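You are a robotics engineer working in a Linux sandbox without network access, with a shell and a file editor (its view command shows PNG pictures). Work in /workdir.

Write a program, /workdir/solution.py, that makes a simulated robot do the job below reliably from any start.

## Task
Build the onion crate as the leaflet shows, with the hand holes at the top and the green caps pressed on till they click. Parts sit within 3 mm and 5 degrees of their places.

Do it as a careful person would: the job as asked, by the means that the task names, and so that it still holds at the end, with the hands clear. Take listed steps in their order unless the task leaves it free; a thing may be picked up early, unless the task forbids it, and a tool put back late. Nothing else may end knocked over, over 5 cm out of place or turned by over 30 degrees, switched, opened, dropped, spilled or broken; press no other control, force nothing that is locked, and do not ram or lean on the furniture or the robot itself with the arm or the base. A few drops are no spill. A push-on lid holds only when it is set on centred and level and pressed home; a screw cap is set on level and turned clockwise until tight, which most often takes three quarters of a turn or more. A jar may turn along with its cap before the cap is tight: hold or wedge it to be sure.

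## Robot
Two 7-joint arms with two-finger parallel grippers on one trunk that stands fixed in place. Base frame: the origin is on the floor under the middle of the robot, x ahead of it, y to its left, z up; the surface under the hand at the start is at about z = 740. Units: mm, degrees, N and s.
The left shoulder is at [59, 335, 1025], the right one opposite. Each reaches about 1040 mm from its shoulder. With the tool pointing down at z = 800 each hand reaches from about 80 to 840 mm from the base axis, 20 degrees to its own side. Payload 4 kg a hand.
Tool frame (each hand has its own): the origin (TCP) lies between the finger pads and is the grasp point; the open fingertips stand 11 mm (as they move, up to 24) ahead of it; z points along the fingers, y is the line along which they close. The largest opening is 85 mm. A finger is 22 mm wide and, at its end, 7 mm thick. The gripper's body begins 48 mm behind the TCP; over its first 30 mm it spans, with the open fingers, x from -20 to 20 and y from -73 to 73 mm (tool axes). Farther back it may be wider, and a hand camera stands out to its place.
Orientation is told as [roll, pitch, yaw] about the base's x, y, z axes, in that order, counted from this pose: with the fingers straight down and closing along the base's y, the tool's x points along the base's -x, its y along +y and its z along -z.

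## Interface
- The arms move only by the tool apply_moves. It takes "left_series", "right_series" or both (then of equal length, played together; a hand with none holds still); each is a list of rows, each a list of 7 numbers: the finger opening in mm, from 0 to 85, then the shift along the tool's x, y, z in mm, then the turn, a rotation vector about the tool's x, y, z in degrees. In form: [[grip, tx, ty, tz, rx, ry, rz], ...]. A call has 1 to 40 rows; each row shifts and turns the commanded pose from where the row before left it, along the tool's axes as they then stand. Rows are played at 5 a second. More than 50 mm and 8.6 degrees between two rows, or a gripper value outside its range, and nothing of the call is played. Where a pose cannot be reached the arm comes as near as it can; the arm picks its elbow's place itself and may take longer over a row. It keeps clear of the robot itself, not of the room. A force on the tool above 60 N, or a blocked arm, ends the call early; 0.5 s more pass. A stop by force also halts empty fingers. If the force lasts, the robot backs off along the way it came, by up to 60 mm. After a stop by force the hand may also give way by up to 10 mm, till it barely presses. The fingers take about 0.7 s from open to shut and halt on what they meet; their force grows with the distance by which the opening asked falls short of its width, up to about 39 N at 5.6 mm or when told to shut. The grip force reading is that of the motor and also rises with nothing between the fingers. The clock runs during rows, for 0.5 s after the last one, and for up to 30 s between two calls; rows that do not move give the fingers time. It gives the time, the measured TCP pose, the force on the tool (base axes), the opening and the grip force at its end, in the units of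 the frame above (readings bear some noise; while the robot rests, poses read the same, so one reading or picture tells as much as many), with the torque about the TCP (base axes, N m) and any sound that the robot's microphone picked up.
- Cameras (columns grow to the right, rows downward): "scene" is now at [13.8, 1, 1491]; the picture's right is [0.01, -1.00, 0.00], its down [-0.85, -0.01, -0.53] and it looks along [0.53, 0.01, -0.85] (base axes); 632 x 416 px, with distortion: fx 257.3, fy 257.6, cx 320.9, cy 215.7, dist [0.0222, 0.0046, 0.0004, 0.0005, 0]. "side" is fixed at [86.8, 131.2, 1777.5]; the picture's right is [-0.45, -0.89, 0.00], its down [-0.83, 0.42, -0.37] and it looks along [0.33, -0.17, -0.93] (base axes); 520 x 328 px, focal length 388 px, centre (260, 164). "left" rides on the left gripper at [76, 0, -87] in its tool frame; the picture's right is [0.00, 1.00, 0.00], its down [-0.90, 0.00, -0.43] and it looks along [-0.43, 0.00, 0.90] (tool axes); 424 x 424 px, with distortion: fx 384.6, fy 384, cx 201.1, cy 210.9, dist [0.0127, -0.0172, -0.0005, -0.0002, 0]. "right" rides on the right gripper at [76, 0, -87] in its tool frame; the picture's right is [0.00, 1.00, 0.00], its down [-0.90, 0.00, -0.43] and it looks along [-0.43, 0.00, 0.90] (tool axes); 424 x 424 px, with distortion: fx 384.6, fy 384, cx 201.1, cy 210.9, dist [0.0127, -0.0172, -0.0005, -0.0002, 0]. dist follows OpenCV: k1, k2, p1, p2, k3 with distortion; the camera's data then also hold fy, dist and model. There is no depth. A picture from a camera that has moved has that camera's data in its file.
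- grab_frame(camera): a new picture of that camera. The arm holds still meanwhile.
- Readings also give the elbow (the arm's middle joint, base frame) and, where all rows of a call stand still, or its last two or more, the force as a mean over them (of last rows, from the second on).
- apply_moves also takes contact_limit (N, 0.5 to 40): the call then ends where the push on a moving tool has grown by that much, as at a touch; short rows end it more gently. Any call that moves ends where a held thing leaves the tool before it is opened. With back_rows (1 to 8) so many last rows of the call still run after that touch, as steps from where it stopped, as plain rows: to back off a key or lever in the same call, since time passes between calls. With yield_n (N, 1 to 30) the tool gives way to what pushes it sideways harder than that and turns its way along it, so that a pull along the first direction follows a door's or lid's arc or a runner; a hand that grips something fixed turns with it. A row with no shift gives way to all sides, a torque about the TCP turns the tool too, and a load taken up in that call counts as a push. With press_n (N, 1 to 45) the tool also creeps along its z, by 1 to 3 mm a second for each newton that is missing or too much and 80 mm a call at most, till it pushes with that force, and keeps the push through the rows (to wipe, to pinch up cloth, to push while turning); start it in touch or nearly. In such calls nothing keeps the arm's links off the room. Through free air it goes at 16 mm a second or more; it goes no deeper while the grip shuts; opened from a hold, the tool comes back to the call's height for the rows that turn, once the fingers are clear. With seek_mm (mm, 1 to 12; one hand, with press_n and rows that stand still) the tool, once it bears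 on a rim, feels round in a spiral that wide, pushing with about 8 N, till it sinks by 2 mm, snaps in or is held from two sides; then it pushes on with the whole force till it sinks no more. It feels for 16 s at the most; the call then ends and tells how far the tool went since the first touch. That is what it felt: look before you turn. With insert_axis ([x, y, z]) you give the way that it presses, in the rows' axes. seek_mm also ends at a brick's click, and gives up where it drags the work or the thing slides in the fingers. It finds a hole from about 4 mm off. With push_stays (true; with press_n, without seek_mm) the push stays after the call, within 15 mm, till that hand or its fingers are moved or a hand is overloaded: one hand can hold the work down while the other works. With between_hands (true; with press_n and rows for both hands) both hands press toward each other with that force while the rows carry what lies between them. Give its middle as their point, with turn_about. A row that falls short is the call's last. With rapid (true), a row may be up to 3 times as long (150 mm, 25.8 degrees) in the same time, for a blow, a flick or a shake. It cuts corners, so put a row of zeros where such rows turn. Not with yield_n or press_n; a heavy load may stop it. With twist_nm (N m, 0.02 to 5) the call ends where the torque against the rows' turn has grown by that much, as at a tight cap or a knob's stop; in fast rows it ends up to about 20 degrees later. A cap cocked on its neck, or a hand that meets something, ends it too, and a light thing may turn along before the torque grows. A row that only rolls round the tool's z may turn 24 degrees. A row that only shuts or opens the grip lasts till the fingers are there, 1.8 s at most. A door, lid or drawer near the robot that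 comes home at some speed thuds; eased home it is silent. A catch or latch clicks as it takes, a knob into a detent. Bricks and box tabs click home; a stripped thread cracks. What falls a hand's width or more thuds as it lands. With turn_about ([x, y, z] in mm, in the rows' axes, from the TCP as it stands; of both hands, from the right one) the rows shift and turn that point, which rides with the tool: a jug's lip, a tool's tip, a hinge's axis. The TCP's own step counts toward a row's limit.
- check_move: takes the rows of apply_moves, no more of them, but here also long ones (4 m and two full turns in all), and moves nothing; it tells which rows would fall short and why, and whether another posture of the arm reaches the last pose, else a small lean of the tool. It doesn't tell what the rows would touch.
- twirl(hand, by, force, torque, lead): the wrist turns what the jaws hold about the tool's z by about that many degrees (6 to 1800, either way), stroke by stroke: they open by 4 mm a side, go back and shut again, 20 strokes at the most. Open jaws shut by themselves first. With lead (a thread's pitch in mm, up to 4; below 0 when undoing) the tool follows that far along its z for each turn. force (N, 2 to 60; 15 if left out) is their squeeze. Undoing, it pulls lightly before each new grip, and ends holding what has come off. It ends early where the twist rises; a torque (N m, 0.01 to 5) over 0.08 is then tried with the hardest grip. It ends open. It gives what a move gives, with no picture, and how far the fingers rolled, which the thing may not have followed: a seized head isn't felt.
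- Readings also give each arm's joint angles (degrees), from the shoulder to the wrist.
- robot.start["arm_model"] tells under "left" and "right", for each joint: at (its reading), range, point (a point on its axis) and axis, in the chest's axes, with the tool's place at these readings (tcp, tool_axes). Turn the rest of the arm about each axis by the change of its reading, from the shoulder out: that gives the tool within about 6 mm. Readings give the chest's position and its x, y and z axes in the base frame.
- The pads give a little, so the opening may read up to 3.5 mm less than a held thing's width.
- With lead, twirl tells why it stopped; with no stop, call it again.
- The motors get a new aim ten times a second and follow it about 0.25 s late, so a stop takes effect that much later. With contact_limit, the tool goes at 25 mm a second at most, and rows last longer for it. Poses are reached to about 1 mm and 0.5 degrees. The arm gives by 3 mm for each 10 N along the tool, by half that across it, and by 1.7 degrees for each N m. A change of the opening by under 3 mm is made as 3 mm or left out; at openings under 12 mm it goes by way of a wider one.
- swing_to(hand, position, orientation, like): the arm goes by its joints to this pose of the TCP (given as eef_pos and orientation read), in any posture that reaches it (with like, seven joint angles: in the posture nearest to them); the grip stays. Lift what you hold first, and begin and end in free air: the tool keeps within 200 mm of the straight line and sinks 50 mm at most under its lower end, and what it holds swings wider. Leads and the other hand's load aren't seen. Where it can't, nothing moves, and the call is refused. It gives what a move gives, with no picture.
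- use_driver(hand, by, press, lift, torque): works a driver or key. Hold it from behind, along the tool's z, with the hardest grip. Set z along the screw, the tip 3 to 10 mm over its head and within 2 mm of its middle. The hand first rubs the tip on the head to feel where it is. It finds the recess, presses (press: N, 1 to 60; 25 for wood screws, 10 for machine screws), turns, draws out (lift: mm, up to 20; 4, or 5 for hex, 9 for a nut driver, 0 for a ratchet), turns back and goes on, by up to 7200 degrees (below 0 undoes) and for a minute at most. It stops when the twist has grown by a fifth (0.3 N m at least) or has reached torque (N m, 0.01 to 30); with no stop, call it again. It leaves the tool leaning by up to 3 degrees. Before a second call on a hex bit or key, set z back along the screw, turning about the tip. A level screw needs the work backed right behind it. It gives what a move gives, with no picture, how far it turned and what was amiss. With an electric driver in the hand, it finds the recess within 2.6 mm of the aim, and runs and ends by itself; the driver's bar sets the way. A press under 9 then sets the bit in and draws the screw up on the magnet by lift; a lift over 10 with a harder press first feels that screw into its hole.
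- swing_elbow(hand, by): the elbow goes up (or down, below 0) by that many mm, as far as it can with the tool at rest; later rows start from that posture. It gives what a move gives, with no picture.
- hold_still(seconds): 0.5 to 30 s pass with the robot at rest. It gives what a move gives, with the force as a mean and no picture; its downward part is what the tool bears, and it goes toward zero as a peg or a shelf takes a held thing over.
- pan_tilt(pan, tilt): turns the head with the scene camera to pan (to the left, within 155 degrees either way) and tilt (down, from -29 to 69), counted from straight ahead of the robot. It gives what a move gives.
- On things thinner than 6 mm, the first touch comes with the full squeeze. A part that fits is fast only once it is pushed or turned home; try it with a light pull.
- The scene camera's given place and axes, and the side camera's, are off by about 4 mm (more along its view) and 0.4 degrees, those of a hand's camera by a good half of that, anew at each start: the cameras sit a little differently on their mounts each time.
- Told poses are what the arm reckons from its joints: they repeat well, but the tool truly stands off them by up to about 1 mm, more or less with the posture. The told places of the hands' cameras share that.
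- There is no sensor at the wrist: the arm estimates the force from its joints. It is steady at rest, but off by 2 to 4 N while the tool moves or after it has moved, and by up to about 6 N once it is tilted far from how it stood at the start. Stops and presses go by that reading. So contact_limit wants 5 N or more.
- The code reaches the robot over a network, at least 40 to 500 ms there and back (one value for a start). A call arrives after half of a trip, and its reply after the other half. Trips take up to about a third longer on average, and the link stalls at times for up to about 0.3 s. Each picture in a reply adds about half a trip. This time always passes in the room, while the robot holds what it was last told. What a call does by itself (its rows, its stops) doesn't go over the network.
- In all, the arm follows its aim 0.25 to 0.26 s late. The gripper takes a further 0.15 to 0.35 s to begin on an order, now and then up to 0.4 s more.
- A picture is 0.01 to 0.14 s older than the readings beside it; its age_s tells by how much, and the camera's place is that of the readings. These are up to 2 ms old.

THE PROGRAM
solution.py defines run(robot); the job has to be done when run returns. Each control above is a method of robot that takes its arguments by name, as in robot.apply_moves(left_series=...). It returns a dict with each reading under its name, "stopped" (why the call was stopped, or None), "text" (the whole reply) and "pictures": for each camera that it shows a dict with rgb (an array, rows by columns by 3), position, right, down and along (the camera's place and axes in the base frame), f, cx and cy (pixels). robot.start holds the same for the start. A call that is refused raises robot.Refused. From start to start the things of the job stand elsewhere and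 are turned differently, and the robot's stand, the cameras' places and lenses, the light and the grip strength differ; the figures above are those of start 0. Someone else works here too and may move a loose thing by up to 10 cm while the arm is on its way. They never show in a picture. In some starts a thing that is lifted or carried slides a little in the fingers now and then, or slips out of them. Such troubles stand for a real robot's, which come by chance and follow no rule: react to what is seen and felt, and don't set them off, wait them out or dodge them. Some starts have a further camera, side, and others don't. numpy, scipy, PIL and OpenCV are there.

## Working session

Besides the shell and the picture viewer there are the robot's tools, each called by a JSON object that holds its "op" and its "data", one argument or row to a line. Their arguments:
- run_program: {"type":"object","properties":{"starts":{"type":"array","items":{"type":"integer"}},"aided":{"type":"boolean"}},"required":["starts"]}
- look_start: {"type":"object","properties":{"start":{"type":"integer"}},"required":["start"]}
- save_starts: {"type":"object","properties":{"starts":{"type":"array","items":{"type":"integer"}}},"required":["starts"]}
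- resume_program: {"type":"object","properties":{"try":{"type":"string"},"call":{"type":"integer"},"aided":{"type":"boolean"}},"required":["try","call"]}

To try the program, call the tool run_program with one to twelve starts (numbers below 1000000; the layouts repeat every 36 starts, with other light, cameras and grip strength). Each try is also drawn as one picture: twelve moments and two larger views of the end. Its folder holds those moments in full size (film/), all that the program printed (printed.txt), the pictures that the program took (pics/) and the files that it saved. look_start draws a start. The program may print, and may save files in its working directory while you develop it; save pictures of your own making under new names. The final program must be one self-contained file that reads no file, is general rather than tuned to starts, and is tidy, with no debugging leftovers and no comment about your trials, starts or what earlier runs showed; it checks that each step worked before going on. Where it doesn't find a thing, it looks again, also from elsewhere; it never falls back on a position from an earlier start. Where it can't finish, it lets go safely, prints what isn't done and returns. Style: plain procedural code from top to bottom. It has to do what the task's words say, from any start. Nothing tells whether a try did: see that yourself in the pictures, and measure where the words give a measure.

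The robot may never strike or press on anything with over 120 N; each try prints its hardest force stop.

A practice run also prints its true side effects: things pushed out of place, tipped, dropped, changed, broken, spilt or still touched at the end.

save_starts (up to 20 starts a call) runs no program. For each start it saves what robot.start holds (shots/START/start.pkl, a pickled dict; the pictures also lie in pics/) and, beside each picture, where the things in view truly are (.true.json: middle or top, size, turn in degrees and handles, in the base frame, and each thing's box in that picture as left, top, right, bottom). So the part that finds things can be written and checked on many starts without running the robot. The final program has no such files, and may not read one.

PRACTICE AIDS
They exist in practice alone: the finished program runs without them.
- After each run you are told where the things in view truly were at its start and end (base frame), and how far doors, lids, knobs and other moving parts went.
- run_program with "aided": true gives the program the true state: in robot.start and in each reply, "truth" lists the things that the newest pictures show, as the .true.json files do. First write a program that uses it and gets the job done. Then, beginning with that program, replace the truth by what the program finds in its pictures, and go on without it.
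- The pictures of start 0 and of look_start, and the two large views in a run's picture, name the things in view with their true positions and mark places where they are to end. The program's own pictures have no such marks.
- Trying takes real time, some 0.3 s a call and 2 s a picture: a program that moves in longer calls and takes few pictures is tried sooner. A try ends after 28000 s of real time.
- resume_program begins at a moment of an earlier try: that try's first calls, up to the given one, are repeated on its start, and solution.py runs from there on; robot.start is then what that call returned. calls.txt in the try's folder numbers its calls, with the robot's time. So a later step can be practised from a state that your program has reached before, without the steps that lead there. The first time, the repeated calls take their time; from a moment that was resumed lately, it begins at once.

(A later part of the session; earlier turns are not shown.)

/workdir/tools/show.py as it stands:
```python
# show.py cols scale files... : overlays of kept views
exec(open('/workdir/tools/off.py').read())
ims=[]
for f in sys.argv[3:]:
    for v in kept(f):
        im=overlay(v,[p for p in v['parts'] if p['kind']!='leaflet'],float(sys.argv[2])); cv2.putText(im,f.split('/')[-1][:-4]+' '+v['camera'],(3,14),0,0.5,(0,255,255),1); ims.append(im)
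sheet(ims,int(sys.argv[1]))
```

```bash
cd /workdir; ls runs/018_start3/ | grep -n nocrate; awk '$1>=1090 && $1<=1185' runs/018_start3/log.txt | grep -v "view\|stray" | cut -c1-200; python3 tools/show.py 2 1.5 $(ls runs/018_start3/k*nocrate* | head -2)
```

```text
74:k071_nocrate.pkl
85:k082_nocrate.pkl
95:k092_nocrate.pkl
105:k102_nocrate.pkl
114:k111_nocrate.pkl
124:k121_nocrate.pkl
135:k132_nocrate.pkl
140:k137_nocrate.pkl
1090.0 stock 0.85 [('s', np.float64(0.96), 496), ('s', np.float64(0.98), 695), ('s', np.float64(0.91), 548), ('s', np.float64(0.96), 34), ('r', np.float64(0.98), 992), ('r', np.float64(0.84), 975)]
1090.0 FOUND slat [476.33 385.23 765.  ] on board [-309.5   -47.57  -10.      0.45    0.8   173.05] (array([ 0.67, -0.23, -0.  ]), -94.0, 0)
1090.0 WAY left slat 0.32 room (3.9, 0) grasp [15.05  0.   27.92] [0.   0.26] rolls -79 129
1111.8 take slat [-0.25 -0.17  0.    0.05 -0.   -0.08] found 1.0 247 lag [-0.33  1.13 -1.1 ] (array([ 0.5 ,  0.03, -0.  ]), -94.0, 0)
1118.3 gripped True 6.8 [1.0, -0.2, 1.7]
1126.6   crate [0.13 0.72 0.23] 0.83 1 287 [-2.68 -1.3   0.58]
1126.6   held [-1.04  0.4   0.38  1.32  0.39  0.3 ] f 0.87 230 (array([ 0.02, -0.5 ,  0.74]), 92.0, 1)
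1126.6   off [ 0.31 -3.33 53.27  1.32  0.96 -0.47] 4.99
1132.1   crate [ 0.92 -0.39 -0.25] 0.82 1 279 [-1.99 -1.71  0.54]
1132.1   held [ 0.85 -0.22 -0.75  0.49  0.05 -0.2 ] f 0.9 217 (array([0.17, 0.98, 0.36]), 93.0, 1)
1132.1   off [-0.81  0.8  -0.35  0.77  0.03  0.05] 1.2
1135.9   crate [-0.51 -0.    0.02] 0.83 1 279 [-2.58 -1.75  0.57]
1135.9   held [-0.83 -0.    0.41  0.33 -0.1  -0.06] f 0.82 218 (array([ 0.22, -0.48,  1.01]), 93.0, 2)
1135.9   off [-0.52  0.71 -0.    0.59 -0.02 -0.08] 1.01
1139.8   crate [ 0.64 -0.05 -0.06] 0.82 3 280 [-2.08 -1.8   0.54]
1139.8   held [ 0.34 -0.01 -0.22  0.24 -0.02 -0.02] f 0.88 218 (array([-0.27,  0.38,  1.12]), 93.0, 2)
1139.8   off [-0.21  0.13 -0.12  0.34 -0.03 -0.1 ] 0.38
1146.4   push 109.96 8 stopped [  0.4   1.  -88.6] [1.0, -0.2, -3.5]
1146.4 down short 18.36
1148.9   push 23.36 16 stopped [ 0.9 -0.3 -2.1] [-0.1, 0.7, 1.8]
1148.9   crate [-2.65 -0.37 -0.3 ] 0.51 3 235 [ 0.65 -0.86 -0.28]
1161.3 board [-0.96 -1.86  0.    0.   -0.    0.06] 0.85 76.81 [537.43  78.83 758.    -0.    -0.   -86.93]
1171.3   crate [-0.56  0.44 -0.31] 0.78 3 258 [-1.66 -4.32 -0.95]
1171.3   held [ 3.56 -0.21  1.95  0.35 14.2  -0.31] f 0.94 199 (array([0.73, 0.75, 0.13]), -88.0, 14)
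1171.3   off [-2.19  3.51 61.35  0.29 13.6  -0.99] 9.93
1183.0 board [ 0.46 -0.36  0.    0.   -0.    0.3 ] 0.84 146.01 [537.48  78.99 758.    -0.    -0.   -86.92]
1183.0 SETBACK the slat cannot be put in as it sits in the fingers
```

View /workdir/view/a.png

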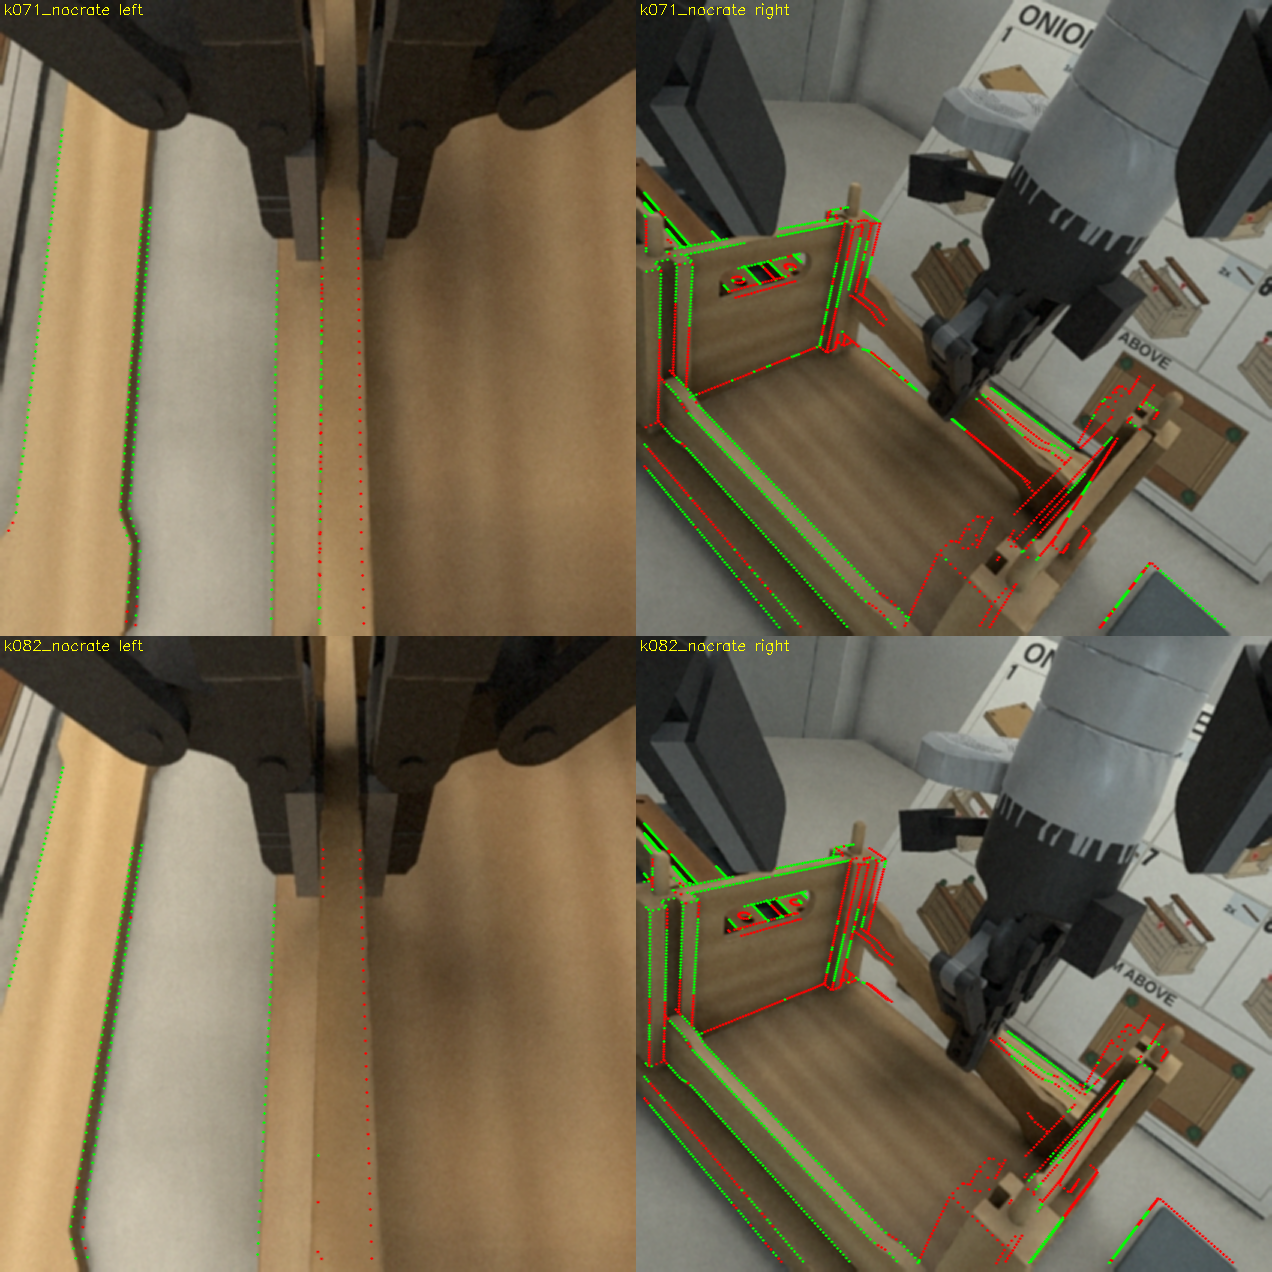

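```bash
cd /workdir; ls runs/018_start3/ | sed -n 50,74p | tr '\n' ' '; awk '$1>=780 && $1<=904' runs/018_start3/log.txt | grep -v "view\|stray" | cut -c1-200; python3 tools/show.py 2 1.5 runs/018_start3/k070* $(ls runs/018_start3/k*placed_slat* | head -1)
```

```text
k047_board.pkl k048_held_end_board.pkl k049_held_end_board.pkl k050_held_end_board.pkl k051_placed_end_board.pkl k052_take_end_board.pkl k053_held_end_board.pkl k054_held_end_board.pkl k055_held_end_board.pkl k056_held_end_board.pkl k057_held_end_board.pkl k058_placed_end_board.pkl k059_take_slat.pkl k060_held_slat.pkl k061_held_slat.pkl k062_held_slat.pkl k063_placed_slat.pkl k064_take_slat.pkl k065_board.pkl k066_lost_slat.pkl k067_take_slat.pkl k068_held_slat.pkl k069_held_slat.pkl k070_held_slat.pkl k071_nocrate.pkl  783.1 gripped True 7.2 [1.4, -0.1, 0.3]
 788.9   crate [-0.71 -1.27  0.02] 0.88 1 350 [-2.3  -1.65  0.19]
 788.9   held [ 2.88 -0.18 -1.27 -0.09  0.75  0.14] f 0.86 223 (array([ 3.1 , -0.88,  0.24]), 2.0, 1)
 788.9   off [-0.7  -0.62 52.76  0.02  0.69 -0.24] 1.13
 794.5   crate [1.76 1.   0.01] 0.89 1 331 [-0.53 -1.09  0.26]
 794.5   held [-1.56  0.36  0.78  0.52 -0.05  0.49] f 0.92 225 (array([ 1.49,  0.29, -0.32]), 2.0, 0)
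 794.5   off [-0.8  -0.79  0.33  0.54  0.13  0.64] 2.47
 798.2   crate [ 1.36 -0.38 -0.02] 0.91 1 332 [ 0.92 -1.39  0.3 ]
 798.2   held [0.39 0.15 0.13 0.24 0.04 0.16] f 0.92 212 (array([ 1.65,  0.29, -0.6 ]), 2.0, 0)
 798.2   off [ 0.39 -0.44  0.6   0.26 -0.3   0.28] 1.19
 802.0   crate [ 0.33 -0.03 -0.13] 0.9 1 332 [ 1.23 -1.4   0.26]
 802.0   held [-0.45  0.01  0.39  0.14  0.02 -0.01] f 0.92 234 (array([ 1.14,  0.72, -0.23]), 2.0, 0)
 802.0   off [-0.33 -0.24  0.23  0.36  0.08 -0.03] 0.93
 807.8   push 110.33 8 stopped [  1.3  -0.8 -71.4] [-0.1, 0.0, -0.9]
 807.8 down short 35.93
 813.0   push 40.93 16 - [ -3.2   1.2 -35.7] [-1.9, -1.1, 6.6]
 813.0   crate [-2.04  0.51 -0.27] 0.85 2 275 [-0.67 -0.02 -0.02]
 813.0   held [ 0.23 -0.12 -0.86  0.19 -0.28 -0.27] f 0.88 101 (array([1.19, 0.44, 0.73]), 2.0, 0)
 813.0 then 3.44 -0.61 [ 2.83  1.75 -0.73  0.55  0.09  0.19]
 817.0   push 11.2 14 stopped [-0.1  0.4 -1.6] [-0.1, -1.6, -0.4]
 823.5   crate [ 0.52 -0.13  0.66] 0.89 1 367 [-0.47 -0.02  0.35]
 823.5 placed [-0.19  0.37 -0.54  0.2   0.14 -0.18] 0.98 0.59 -0.38  (array([ 0.57, -0.15,  0.54]), 2.0, 0)
 823.5 CHECKPOINT call 408 slat 2 cpu 96.96
 823.5 WAY left slat 0.31 room (3.9, 0) grasp [-2.07  0.   29.46] [-0. 10.] rolls 129 -51
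 833.1    resync right [ 3.5 -3.7 -3.8 -0.2 -0.2  0.1]
 836.3    home right [-25.0, 10.8, 5.7, 88.2, -1.3, 81.2, 120.7]
 846.4 take slat [-0.11 -1.14  0.    0.   -0.    0.6 ] found 1.0 166 lag [ 2.61 -0.37  0.92] (array([0.43, 0.41, 0.  ]), -94.0, 0)
 852.9 gripped True 6.8 [-0.4, -1.0, 0.7]
 860.7   crate [-0.1  -0.03 -0.08] 0.85 1 397 [-2.06 -1.73  0.64]
 860.7   held [-0.15 -0.07  0.   -0.1  -0.   -0.13] f 0.79 158 (array([ 0.27,  0.54, -0.02]), 92.0, 0)
 860.7   off [-1.78 -2.14 53.02  0.02  0.06 -0.07] 2.88
 866.4   crate [-0.07  0.06 -0.03] 0.82 1 348 [-2.07 -1.72  0.66]
 866.4   held [ 0.4  -0.32 -0.25 -0.84 -0.07 -0.03] f 0.92 238 (array([-0.44, -0.08,  0.13]), 92.0, 0)
 866.4   off [-0.18  0.73 -0.13  0.87  0.14 -0.1 ] 0.91
 870.4   crate [ 0.14  0.23 -0.01] 0.83 1 347 [-2.   -1.51  0.68]
 870.4   held [-0.25  0.13  0.27 -0.13 -0.06  0.08] f 0.87 239 (array([-0.19, -0.1 , -0.64]), 92.0, 1)
 870.4   off [-0.35  0.16 -0.36  0.48  0.2  -0.07] 0.45
 877.3   push 110.02 8 - [  -0.4   -0.6 -106.4] [0.0, -0.3, 8.4]
 877.3 down short 0.62
 879.1   push 11.2 14 stopped [ 0.1 -0.1 -0.6] [0.0, -0.3, 2.5]
 885.4   crate [-0.19 -0.58  0.07] 0.88 1 395 [-2.28 -1.88  0.46]
 885.4 placed [-0.18 -0.46 -0.03 -0.28 -0.05 -0.21] 0.95 0.85 0.08  (array([ 0.79, -0.08,  0.03]), 92.0, 0)
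 885.4 CHECKPOINT call 440 slat 1 cpu 102.18
 885.4 WAY left slat 0.32 room (3.0, 0) grasp [ 2.08 -0.   29.46] [-0.   10.03] rolls -100 134
 896.4 take slat [-0.12 -1.82 -0.   -0.07  0.    0.69] found 0.91 251 lag [-1.19  0.95 -2.81] (array([ 0.33, -0.13,  0.  ]), -94.0, 0)
 903.0 gripped True 6.8 [-0.6, -0.9, 2.2]
```

View /workdir/view/a.png

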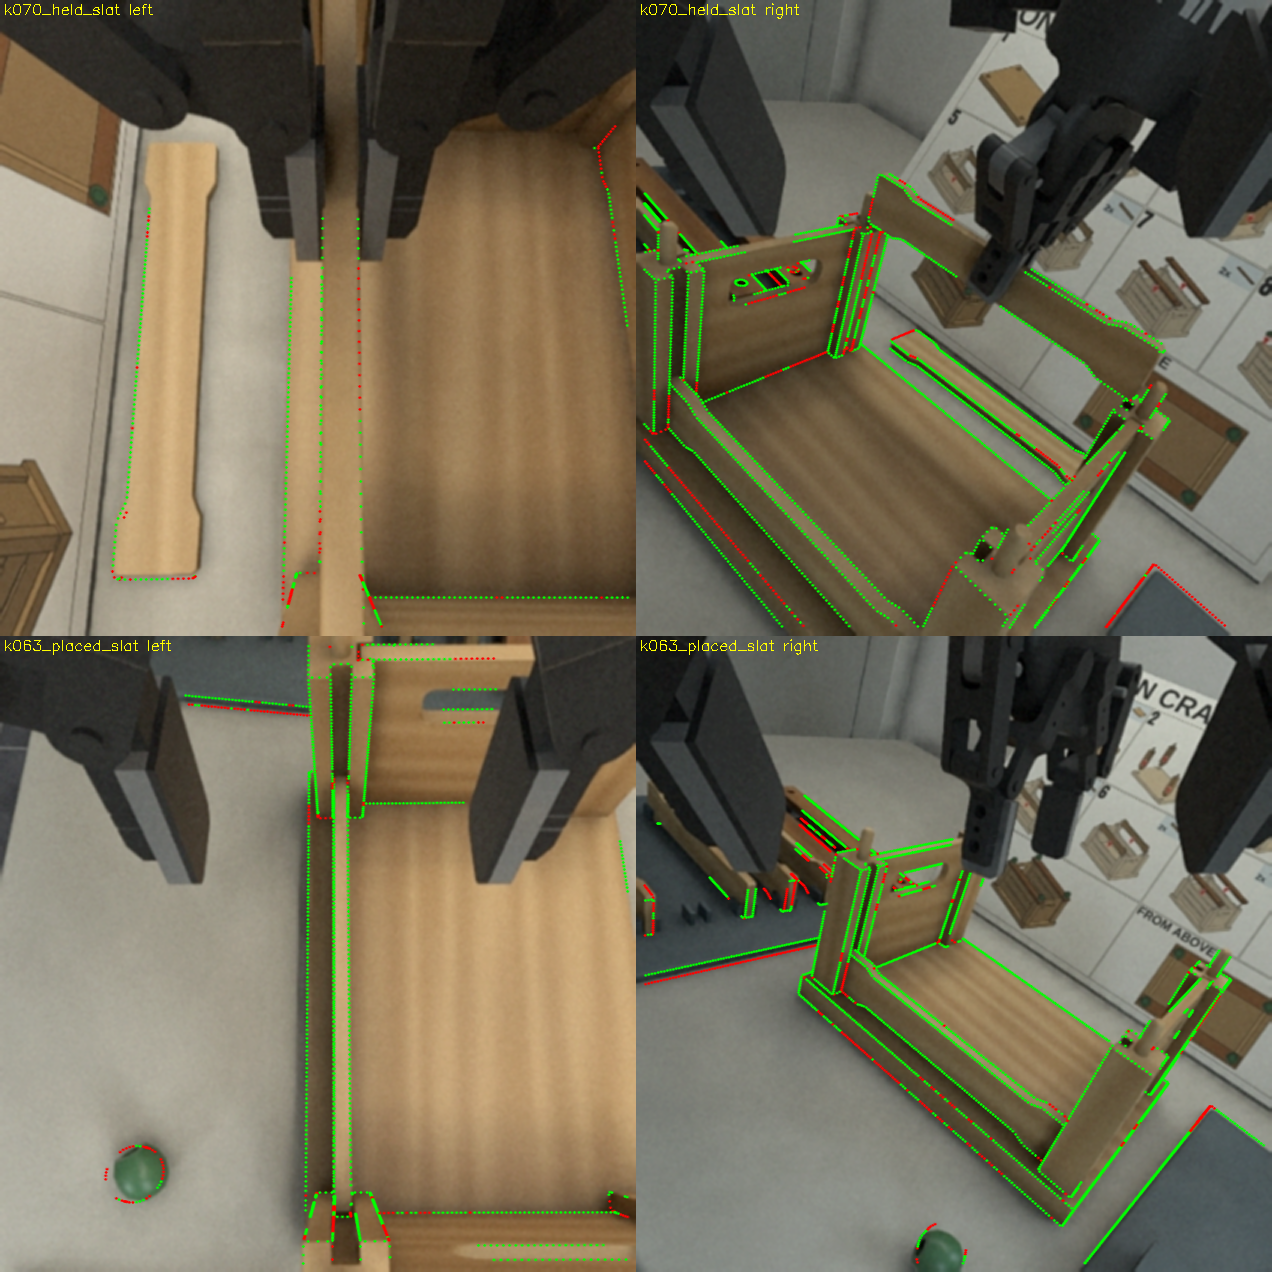

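```bash
cd /workdir && wc -l src/*.py && ls && cat tools/build.sh && cat src/a_geo.py
```

```text
  249 src/a_geo.py
  287 src/b_vis.py
  119 src/c_find.py
  304 src/d_move.py
   81 src/dev.py
  125 src/e_job.py
  192 src/f_take.py
  221 src/g_put.py
  180 src/h_more.py
  154 src/i_lost.py
  134 src/z_run.py
 2046 total
__pycache__
pics
runs
shots
solution.py
src
src_v1
src_v2
start0
tools
view
#!/bin/bash
# build.sh [final]
cd /workdir
if [ "$1" = final ]; then cat src/[a-z]_*.py | grep -v '#DEV' > solution.py; else cat src/[a-z]_*.py src/dev.py $2 > solution.py; fi
python3 -m py_compile solution.py && wc -l solution.py
"""Build the onion crate: posts, end boards, slats, top rails and caps, in the leaflet's order.

Every part is located by fitting its known edges to the camera pictures. One hand carries a part
while the other watches it, so that the part's seat in the fingers is measured just before it is
put in. Poses are 4 x 4 matrices in the base frame; units are mm, degrees and N.
"""
import itertools

import cv2
import numpy as np
from numpy.linalg import inv, norm
from scipy.spatial import cKDTree
from scipy.spatial.transform import Rotation

# ---------------------------------------------------------------- poses

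X, Y, Z = np.eye(3)
UP = Z
FINGERS_DOWN = np.diag([-1.0, 1.0, -1.0])


def frame(position=(0, 0, 0), turn=(0, 0, 0)):
    """A pose from a position and a rotation vector."""
    pose = np.eye(4)
    pose[:3, :3] = cv2.Rodrigues(np.radians(turn, dtype=float))[0]
    pose[:3, 3] = position
    return pose


def frames(steps):
    """Many poses at once, each from a shift and a rotation vector."""
    poses = np.tile(np.eye(4), (len(steps), 1, 1))
    poses[:, :3, :3] = Rotation.from_rotvec(steps[:, 3:], degrees=True).as_matrix()
    poses[:, :3, 3] = steps[:, :3]
    return poses


def level(x, y, z, yaw=0.0):
    return frame((x, y, z), (0, 0, yaw))


def from_axes(position, axes):
    pose = np.eye(4)
    u, _, v = np.linalg.svd(np.array(axes, float).T)
    pose[:3, :3] = u @ v
    pose[:3, 3] = position
    return pose


def step_of(pose):
    """The shift and the rotation vector of a pose, as six numbers."""
    return np.r_[pose[:3, 3], Rotation.from_matrix(pose[:3, :3]).as_rotvec(degrees=True)]


def stepped(pose, step):
    return pose @ frame(step[:3], step[3:])


def shifted(pose, by):
    return frame(by) @ pose


def apply(pose, points):
    return np.asarray(points, float) @ pose[:3, :3].T + pose[:3, 3]


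def yaw_of(pose):
    return np.degrees(np.arctan2(pose[1, 0], pose[0, 0]))


def angle_between(a, b):
    return np.degrees(np.arccos(np.clip(np.dot(a, b) / norm(a) / norm(b), -1, 1)))


def wrap(angle):
    return (angle + 180) % 360 - 180


def unit(v):
    return v / np.maximum(norm(v, axis=-1, keepdims=True), 1e-9)


# ---------------------------------------------------------------- the parts and the hands

TABLE = 740.0
MAT = TABLE + 8
TENON = 15.7
POST_HEIGHT = 103.0
PIN_HEIGHT = 21.3
BEVEL = 0.15
CORNERS = [(105, 65), (-105, 65), (-105, -65), (105, -65)]
CAP_PROFILE = [(8.3, 0.0), (11.2, 5.5), (12.0, 11.5), (10.8, 17.5), (6.3, 23.0)]


def loop(points):
    return list(zip(points, points[1:] + points[:1]))


def rectangle(x, y, half_x, half_y, z):
    return loop([(x + a * half_x, y + b * half_y, z) for a, b in ((-1, -1), (1, -1), (1, 1), (-1, 1))])


def circle(x, y, radius, z):
    return loop([(x + radius * np.cos(a), y + radius * np.sin(a), z) for a in np.arange(16) * np.pi / 8])


def prism(outline, axis, low, high, ridges):
    """The edges of an outline drawn out along an axis; ridges are its sharp corners."""
    near = [np.insert(np.array(p, float), axis, low + BEVEL) for p in outline]
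    far = [np.insert(np.array(p, float), axis, high - BEVEL) for p in outline]
    return loop(near) + loop(far) + [(near[i], far[i]) for i in ridges]


def block(x0, x1, y0, y1, z0, z1):
    outline = [(x0 + BEVEL, y0 + BEVEL), (x1 - BEVEL, y0 + BEVEL), (x1 - BEVEL, y1 - BEVEL), (x0 + BEVEL, y1 - BEVEL)]
    return prism(outline, 2, z0, z1, range(4))


def along_edges(edges, spacing, trim):
    """Points along edges, with each one's direction and the number of its edge."""
    points, directions, numbers = [], [], []
    for number, (a, b) in enumerate(np.array(edges, float)):
        length = norm(b - a)
        margin = min(trim, length / 2)
        steps = np.linspace(margin, length - margin, int((length - 2 * margin) / spacing) + 1)
        points.append(a + np.outer(steps, (b - a) / length))
        directions.append(np.tile((b - a) / length, (len(steps), 1)))
        numbers.append(np.full(len(steps), number))
    return np.vstack(points), np.vstack(directions), np.concatenate(numbers)


def shape(edges, boxes, bounds=None):
    """What is known of a kind of part: edges to look for, and boxes that hide or obstruct."""
    boxes = np.array(boxes, float)
    bounds = boxes if bounds is None else np.array(bounds, float)
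    wire = along_edges(sum((block(*box) for box in bounds), []), 4.0, 0.0)[0]
    return {"edges": along_edges(edges, 2.0, 1.3), "boxes": boxes, "bounds": bounds, "wire": wire,
            "long edges": [edge for edge in np.array(edges, float) if norm(edge[1] - edge[0]) > 60],
            "middle": (wire.min(0) + wire.max(0)) / 2,
            "outline": np.array(list(itertools.product(*zip(wire.min(0), wire.max(0)))))}


def board_shape():
    box = (-122, 122, -82, 82, -18, 0)
    sockets = sum((rectangle(x, y, 7.2, 7.2, 0) for x, y in CORNERS), [])
    return shape(block(*box) + sockets, [box])


def post_shape():
    """The origin is at the shoulder above the tenon; the grooves face +x and +y."""
    h, w, g = POST_HEIGHT, 12 - BEVEL, 3.85
    outline = [(-w, -w), (w, -w), (w, -g), (6, -g), (6, g), (w, g), (w, w), (g, w), (g, 6), (-g, 6), (-g, w), (-w, w)]
    tenon = (-7, 7, -7, 7, -TENON, 1)
    edges = prism(outline, 2, 0, h, (0, 1, 2, 5, 6, 7, 10, 11)) + block(*tenon)
    boxes = [(-12, 6, -12, 6, 0, h), (-12, 12, -12, -g, 0, h), (-12, -g, -12, 12, 0, h), (g, 12, g, 12, 0, h),
             tenon, (-3.6, 3.6, -3.6, 3.6, h - 1, h + PIN_HEIGHT)]
    return shape(edges, boxes, [(-12, 12, -12, 12, 0, h), tenon, (-4, 4, -4, 4, h, h + PIN_HEIGHT)])


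def end_shape():
    x, top = 58.5 - BEVEL, 102 - BEVEL
    edges = prism([(-x, BEVEL), (x, BEVEL), (x, top), (-x, top)], 1, -3.5, 3.5, range(4))
    edges += [((-22, y, z), (22, y, z)) for y in (-3.35, 3.35) for z in (66, 86)]
    boxes = [(-58.5, 58.5, -3.5, 3.5, 0, 66), (-58.5, 58.5, -3.5, 3.5, 86, 102),
             (-58.5, -29, -3.5, 3.5, 0, 102), (29, 58.5, -3.5, 3.5, 0, 102)]
    return shape(edges, boxes, [(-58.5, 58.5, -3.5, 3.5, 0, 102)])


def slat_shape():
    quarter = [(98.35, 15.0), (96.5, 16.85), (76.5, 16.85), (68.5, 13.35)]
    half = quarter + [(-x, z) for x, z in quarter[::-1]]
    outline = [(x, 17 + z) for x, z in half] + [(-x, 17 - z) for x, z in half]
    boxes = [(-98.5, 98.5, -3.5, 3.5, 3.5, 30.5), (-98, -75, -3.5, 3.5, 0, 34), (75, 98, -3.5, 3.5, 0, 34)]
    return shape(prism(outline, 1, -3.5, 3.5, (0, 7, 8, 15)), boxes, [(-98.5, 98.5, -3.5, 3.5, 0, 34)])


def rail_shape():
    box = (-120, 120, -13, 13, 0, 10)
    holes = sum((circle(x, 0, 4.35, z) for x in (-105, 105) for z in (0, 10)), [])
    return shape(block(*box) + holes, [box])


def cap_shape():
    return shape(circle(0, 0, 4.3, 0), [(-9, 9, -9, 9, 0, 23)], [(-11, 11, -11, 11, 0, 23)])


def fixture(*boxes):
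    return shape(block(*boxes[0]), boxes)


SHAPES = {
    "board": board_shape(), "post": post_shape(), "end board": end_shape(), "slat": slat_shape(),
    "rail": rail_shape(), "cap": cap_shape(),
    "left mat": fixture((-31, 290, -140, 140, -8, 0),
                        *[(38 * i - 8, 38 * i + 8, y - 8, y + 8, 0, 12) for i in range(6) for y in (-85, 85)],
                        (205, 290, -72, -60, 0, 8), (205, 290, 60, 72, 0, 8)),
    "right mat": fixture((-130, 190, -140, 140, -8, 0), (-20, 20, -116, 116, 0, 17),
                         (72, 88, -50, 50, 0, 10), (137, 153, -50, 50, 0, 10)),
    "leaflet": fixture((0, 4, -211, 211, 0, 302)),
}

WOODEN = ("post", "end board", "slat", "rail")

# Where the parts lie ready, in the frame of their mat.
LAID_OUT = {
    "left mat": [("slat", level(38 * i, 0, 0, 90)) for i in range(6)]
    + [("rail", level(x, 0, 8, 90)) for x in (222, 270)],
    "right mat": [("post", level(0, y, 2 + TENON, -90)) for y in (96, 32, -32, -96)]
    + [("end board", level(x, 0, 0, 90)) for x in (80, 145)],
}

LEAFLET_LEAN = frame(turn=(0, 28, 0))
CAMERA_ON_TOOL = from_axes((75.7, 0, -86.55), [(0, 1, 0), (-0.9026, 0, -0.4305), (-0.4305, 0, 0.9026)])


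def fingertip(gap):
    """How far the fingertips stand ahead of the TCP."""
    return np.sqrt(55 ** 2 - ((gap - 13) / 2) ** 2) - 31


def hand_boxes(gap):
    """The gripper as boxes in the tool frame: first the fingers, then its body, camera and wrist."""
    tip, y = fingertip(gap), gap / 2
    finger = [(-11, 11, y, y + 7, tip - 38, tip), (-11, 11, y, y + 14, tip - 38, tip - 4),
              (-14, 14, y + 10, y + 21, tip - 40, tip - 26), (-19, 19, y, y + 31, -48, tip - 37),
              (-19, 19, y, min(73, y + 43), -48, tip - 55)]
    mirrored = [(x0, x1, -y1, -y0, z0, z1) for x0, x1, y0, y1, z0, z1 in finger]
    body = [(-20, 20, -73, 73, -95, -48), (-40, 40, -45, 45, -150, -78), (-57, -28, -25, 25, -128, -79),
            (40, 104, -22, 22, -125, -79), (-48, 75, -48, 48, -230, -145), (-50, 50, -50, 50, -360, -230)]
    return np.array(finger + mirrored + body, float)


def box_corners(boxes):
    return boxes[:, list(itertools.product((0, 1), (2, 3), (4, 5)))].reshape(-1, 3)


def distance_to_boxes(points, boxes):
    outside = np.maximum(boxes[:, 0::2, None] - points.T, points.T - boxes[:, 1::2, None])
    return np.sqrt((np.maximum(outside, 0) ** 2).sum(1).min(initial=1e6))


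def new_part(kind, pose):
    return {"kind": kind, "pose": pose}


def middle_of(part):
    return apply(part["pose"], SHAPES[part["kind"]]["middle"])
```

```bash
cd /workdir && cat src/b_vis.py
```

```text
# ---------------------------------------------------------------- pictures

def make_view(camera, picture, correction, parts, hands):
    """A picture, freed of distortion, with its camera's pose; hands are the grippers in it, as (pose, boxes)."""
    told = from_axes(picture["position"], [picture["right"], picture["down"], picture["along"]])
    lens = np.array([[picture["f"], 0, picture["cx"]], [0, picture.get("fy", picture["f"]), picture["cy"]], [0, 0, 1]])
    maps = cv2.initUndistortRectifyMap(lens, np.array(picture.get("dist", np.zeros(5)), float), None, lens,
                                       picture["rgb"].shape[1::-1], cv2.CV_32FC1)
    image = cv2.GaussianBlur(picture["rgb"].astype(np.float32) / 255, (0, 0), 0.7)
    image = cv2.remap(image, *maps, cv2.INTER_CUBIC, borderMode=cv2.BORDER_REPLICATE)
    noise = float(np.median(norm(image[:, 2:] - image[:, :-2], axis=2)))
    return {"camera": camera, "told": told, "pose": told @ correction, "lens": lens, "image": image, "noise": noise,
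            "parts": parts, "hands": hands}


def project(view, points):
    """The pixels of points in the base frame."""
    local = (points - view["pose"][:3, 3]) @ (view["pose"][:3, :3] @ view["lens"].T)
    return local[..., :2] / np.maximum(local[..., 2:], 1e-3)


def ray_of(view, pixels):
    return unit(np.insert(np.asarray(pixels, float), 2, 1, axis=-1) @ (view["pose"][:3, :3] @ inv(view["lens"])).T)


def at_height(view, pixel, z):
    """Where the rays through pixels meet a level plane."""
    ray = ray_of(view, pixel)
    return view["pose"][:3, 3] + ray * (z - view["pose"][2, 3]) / np.minimum(ray[..., 2:], -1e-3)


def in_picture(view, pixels, margin=5):
    height, width = view["image"].shape[:2]
    return ((pixels >= margin) & (pixels <= np.array([width, height]) - 1 - margin)).all(-1)


def lookup(image, pixels):
    """Interpolated image values at an array of pixels."""
    flat = np.clip(pixels, -9, 9999).reshape(-1, 2).astype(np.float32)
    padded = np.resize(flat, (len(flat) // 1000 + 1, 1000, 2))
    values = cv2.remap(image, padded, None, cv2.INTER_LINEAR, borderMode=cv2.BORDER_REPLICATE)
    return values.reshape((-1,) + image.shape[2:])[:len(flat)].reshape(pixels.shape[:-1] + image.shape[2:])


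def crosses(low, high, pace):
    """Which lines of sight pass through a box, given its corners from the eye and one over each line's run."""
    a, b = low[..., None] * pace, high[..., None] * pace
    enter, leave = np.minimum(a, b).max(-2), np.maximum(a, b).min(-2)
    return (enter < leave) & (leave > 0) & (enter < 1)


def unhidden(view, points):
    """Which points the camera sees past the known parts and the grippers."""
    eye = view["pose"][:3, 3]
    solids = [(pose, boxes, 1.2) for pose, boxes in view["hands"]]
    solids += [(p["pose"], SHAPES[p["kind"]]["boxes"], -0.45) for p in view["parts"]]
    runs, seen = np.ascontiguousarray((points - eye).T), np.ones(len(points), bool)
    for pose, boxes, margin in solids:
        start, pace = (eye - pose[:3, 3]) @ pose[:3, :3], 1 / (pose[:3, :3].T @ runs + 1e-9)
        low, high = boxes[:, 0::2] - margin - start, boxes[:, 1::2] + margin - start
        near = np.flatnonzero(seen & crosses(low.min(0), high.max(0), pace))
        seen[near] = ~crosses(low, high, pace[:, near]).any(0)
    return seen


def cap_outline(eye):
    """The outline of a cap as it is seen from a point in its own frame."""
    angles = np.arange(48) * np.pi / 24
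    rings = np.array([(r * np.cos(a), r * np.sin(a), z) for r, z in CAP_PROFILE for a in angles])
    sight = unit(np.array([0, 0, 11.5]) - eye)
    across = np.linalg.svd(sight[None])[2][1:]
    flat = (rings - eye) @ across.T / ((rings - eye) @ sight)[:, None]
    rim = rings[cv2.convexHull(flat.astype(np.float32), returnPoints=False)[:, 0]]
    points, directions, _ = along_edges(loop(list(rim)), 1.5, 0.75)
    return points, directions


def edge_points(view, part):
    """A part's edge points in its own frame, with the outlines of its round pieces."""
    points, directions, numbers = SHAPES[part["kind"]]["edges"]
    eye = apply(inv(part["pose"]), view["pose"][:3, 3])
    if part["kind"] == "post":
        side = unit(np.cross(eye, UP)) * 4.0
        pin = [(s * side + UP * (POST_HEIGHT + 1), s * side + UP * (POST_HEIGHT + PIN_HEIGHT - 3)) for s in (-1, 1)]
        more, ways, extra = along_edges(pin, 1.5, 0.5)
        return np.vstack([points, more]), np.vstack([directions, ways]), np.r_[numbers, 500 + extra]
    if part["kind"] == "cap":
        more, ways = cap_outline(eye)
        return np.vstack([points, more]), np.vstack([directions, ways]), np.r_[numbers, np.full(len(more), 500)]
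    return points, directions, numbers


def visible_edges(view, parts):
    """The parts' edge points that can be seen. Those that can't be told from other edges get no weight."""
    columns = []
    for index, part in enumerate(parts):
        local, directions, numbers = edge_points(view, part)
        columns.append((np.full(len(local), index), numbers, apply(part["pose"], local), directions @ part["pose"][:3, :3].T))
    owner, number, points, directions = (np.concatenate(column) for column in zip(*columns))
    keep = in_picture(view, project(view, points))
    keep[keep] = unhidden(view, points[keep])
    owner, number, points, directions = owner[keep], number[keep], points[keep], directions[keep]
    pixels = project(view, points)
    tangent = project(view, points + 0.1 * directions) - pixels
    scale = norm(tangent, axis=1) * 10
    tangent = unit(tangent)
    normal = np.stack([-tangent[:, 1], tangent[:, 0]], 1)
    keep = scale > 0.08
    if len(pixels):
        i, j = cKDTree(pixels).query_pairs(4.5, output_type="ndarray").T
        apart = np.abs(((pixels[i] - pixels[j]) * normal[i]).sum(1))
        rivals = ((owner[i] != owner[j]) | (number[i] != number[j])) & (apart > 0.9) & (apart < 3.0)
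        rivals &= np.abs((tangent[i] * tangent[j]).sum(1)) > 0.96
        keep[i[rivals]] = keep[j[rivals]] = False
    return {"owner": owner, "points": points, "directions": directions, "pixels": pixels,
            "tangent": tangent, "normal": normal, "weight": np.minimum(scale / 1.5, 1) * keep}


def match_edges(view, edges, reach):
    """How far across each edge point the picture shows an edge, and how sure that is."""
    across = np.arange(-reach - 1.25, reach + 1.3, 0.25)
    line = (edges["pixels"][:, None] + across[:, None] * edges["normal"][:, None]).astype(np.float32)
    profile = sum(lookup(view["image"], line + np.float32(along * edges["tangent"][:, None])) for along in range(-2, 3)) / 5
    slope = np.sqrt((profile[:, 8:] - profile[:, :-8]) ** 2 @ np.ones(3, np.float32))
    across = across[5:-5]
    left, middle, right = slope[:, :-2], slope[:, 1:-1], slope[:, 2:]
    merit = middle * ((middle >= left) & (middle > right)) * np.exp(-(across / reach) ** 2)
    pick = (np.arange(len(merit)), merit.argmax(1))
    bend = np.minimum(left[pick] - 2 * middle[pick] + right[pick], -1e-9)
    offset = across[pick[1]] + 0.125 * np.clip((left[pick] - right[pick]) / bend, -1, 1)
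    floor = 0.012 + 1.2 * view["noise"]
    sure = np.clip((middle[pick] - floor) / (2 * floor), 0, 1) * (merit[pick] > 0)
    return offset, sure


def pixel_motion(view, points, about):
    """How the pixels of points move with the six numbers of a step of the frame that carries them."""
    axes = about[:3, :3].T
    arms = points - about[:3, 3]
    motion = [np.broadcast_to(axis, points.shape) for axis in axes]
    motion += [np.radians(np.cross(axis, arms)) for axis in axes]
    here = project(view, points)
    return np.stack([(project(view, points + 0.01 * m) - here) * 100 for m in motion], 2)


def body(members, about, spread):
    """Parts or views that a fit may move as one about a frame, or each in its own if that is None.
    Spread tells how far they may go each of the six ways."""
    return {"members": members, "about": about, "spread": np.array(spread, float) + 1e-4,
            "step": np.zeros(6), "start": [m["pose"] for m in members]}


def is_among(thing, things):
    return any(other is thing for other in things)


def move_body(b, step):
    b["step"] = step
    change = frame(step[:3], step[3:])
    for member, start in zip(b["members"], b["start"]):
        member["pose"] = start @ change if b["about"] is None else b["about"] @ change @ inv(b["about"]) @ start


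def fit(views, bodies, fixed=(), reaches=(5, 3.5, 2.5, 2.5)):
    """Move the bodies till the edges of their parts lie on those in the pictures.

    A body of views corrects their cameras. Each part gets how much of its edges should show as
    "shown", and the share of that which was found as "found".
    """
    parts = [m for b in bodies for m in b["members"] if "kind" in m] + list(fixed)
    spread = np.concatenate([b["spread"] for b in bodies])
    for reach in reaches:
        rows, offsets, weights, shares, owners = [], [], [], [], []
        for view in views:
            edges = visible_edges(view, parts)
            offset, sure = match_edges(view, edges, reach)
            row = np.zeros((len(offset), 6 * len(bodies)))
            for k, b in enumerate(bodies):
                moved = np.array([is_among(part, b["members"]) - is_among(view, b["members"]) for part in parts])
                about = view["pose"] if b["about"] is None else stepped(b["about"], b["step"])
                motion = pixel_motion(view, edges["points"], about)
                row[:, 6 * k:6 * k + 6] = np.einsum("ni,nij->nj", edges["normal"], motion) * moved[edges["owner"], None]
            rows.append(row), offsets.append(offset), weights.append(sure * edges["weight"])
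            shares.append(edges["weight"]), owners.append(edges["owner"])
        row, offset, weight, share, owner = (np.concatenate(c) for c in (rows, offsets, weights, shares, owners))
        so_far = np.concatenate([b["step"] for b in bodies])
        change = np.zeros(len(spread))
        for tolerance in reach * np.array([0.6, 0.45, 0.3, 0.25, 0.25]):
            miss = offset - row @ change
            trust = weight / (1 + (miss / tolerance) ** 2) ** 2
            normal = (row.T * trust) @ row + np.diag(spread ** -2)
            change = np.linalg.solve(normal, (row.T * trust) @ offset - so_far / spread ** 2)
        for k, b in enumerate(bodies):
            move_body(b, (so_far + change)[6 * k:6 * k + 6])
    hit = (np.abs(offset - row @ change) < 1.0) & (weight > 0.1 * share)
    for k, part in enumerate(parts):
        part["shown"] = share[owner == k].sum()
        part["found"] = (share * hit)[owner == k].sum() / max(part["shown"], 10)


def edge_maps(view):
    """The strength of the picture's edges for each of eight directions, from 0 to 1."""
    if "edge maps" not in view:
        gx = cv2.Sobel(view["image"], cv2.CV_32F, 1, 0) / 4
        gy = cv2.Sobel(view["image"], cv2.CV_32F, 0, 1) / 4
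        xx, xy, yy = (product @ np.ones(3, np.float32) for product in (gx * gx, gx * gy, gy * gy))
        strength = np.maximum(np.sqrt(xx + yy) - 1.5 * view["noise"], 0)
        strength /= strength + 0.07
        angles = np.arange(8, dtype=np.float32)[:, None, None] * np.float32(np.pi / 8)
        share = (xx * np.cos(angles) ** 2 + xy * np.sin(2 * angles) + yy * np.sin(angles) ** 2) / (xx + yy + 1e-9)
        view["edge maps"] = strength * share * share * share
    return view["edge maps"]


def sector_of(run_x, run_y):
    """Which of the eight edge maps shows an edge that runs this way in the picture."""
    return (np.arctan2(run_x, -run_y) * np.float32(8 / np.pi) + 8.5).astype(int) % 8


def widened(maps, grain):
    """Edge maps that forgive a miss of about half a grain, in pixels, and are empty at the border."""
    width = 2 * int(grain / 2) + 1
    maps = np.array([cv2.GaussianBlur(cv2.dilate(m, np.ones((width, width))), (0, 0), grain / 3) for m in maps])
    maps[:, [0, -1]] = maps[:, :, [0, -1]] = 0
    return maps


def support(view, maps, poses, points, directions, weights):
    """For each of many poses, how well the edge maps bear out edge points that are given in its frame."""
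    cameras = np.float32(view["lens"] @ (inv(view["pose"]) @ poses)[:, :3])
    points, directions = np.float32(np.c_[points, np.ones(len(points))].T), np.float32(directions.T)
    scores = []
    for chunk in np.array_split(cameras, len(cameras) // 200 + 1):
        (x, y, z), (dx, dy, dz) = (chunk @ points).swapaxes(0, 1), (chunk[:, :, :3] @ directions).swapaxes(0, 1)
        x, y = x / np.maximum(z, 1), y / np.maximum(z, 1)
        column, row = np.clip(x + 0.5, 0, maps.shape[2] - 1).astype(int), np.clip(y + 0.5, 0, maps.shape[1] - 1).astype(int)
        scores.append(maps[sector_of(dx - x * dz, dy - y * dz), row, column] @ np.float32(weights))
    return np.concatenate(scores)


def best_step(views, parts, about, spans, grain):
    """Of a grid of steps about a frame, within spans each way, the one that lays the parts' edges best."""
    seen = [(view, visible_edges(view, parts)) for view in views]
    seen = [(view, edges) for view, edges in seen if len(edges["owner"]) > 5]
    if not seen:
        return np.zeros(6)
    speeds = [np.percentile(norm(pixel_motion(view, edges["points"], about), axis=1), 85, axis=0) for view, edges in seen]
    sweep = np.array(spans) * np.max(speeds, axis=0)
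    while np.prod(2 * np.ceil(sweep / grain) + 1) > 30000:
        grain *= 1.15
    grid = np.array(list(itertools.product(*[np.linspace(-span, span, 2 * int(count) + 1)
                                             for span, count in zip(spans, np.ceil(sweep / grain))])))
    poses, score = about @ frames(grid) @ inv(about), 0
    for view, edges in seen:
        every = len(edges["owner"]) * len(grid) // 5000000 + 1
        score += every * support(view, widened(edge_maps(view), grain), poses,
                                 *(edges[key][::every] for key in ("points", "directions", "weight")))
    return grid[np.argmax(score * (1 - 0.04 * norm(grid / (np.array(spans) + 1e-6), axis=1)))]


def search(views, b, spans, grain=3.0):
    """Move a body of parts by the step that lays its edges best."""
    step = best_step(views, b["members"], stepped(b["about"], b["step"]), spans, grain)
    move_body(b, step_of(stepped(stepped(np.eye(4), b["step"]), step)))


def locate(views, members, about, spread, spans, doubtful=0.93):
    """Fit parts where they are thought to be and, if in doubt, where a search puts them; keep the better."""
    near = body(members, about, spread)
    fit(views, [near], reaches=(3, 2.5))
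    scores = [(part["found"], part["shown"]) for part in members]
    if share_found(members) < doubtful:
        before = share_found(members)
        wide = body(members, stepped(about, near["step"]), spread)
        search(views, wide, spans, 2.0)
        fit(views, [body(members, stepped(wide["about"], wide["step"]), 2 * np.array(spread))], reaches=(4, 3, 2.5))
        if share_found(members) < before + 0.04:
            move_body(near, near["step"])
            for part, score in zip(members, scores):
                part["found"], part["shown"] = score
    return share_found(members)


def share_found(parts):
    return sum(part["found"] * part["shown"] for part in parts) / max(sum(part["shown"] for part in parts), 1)
```

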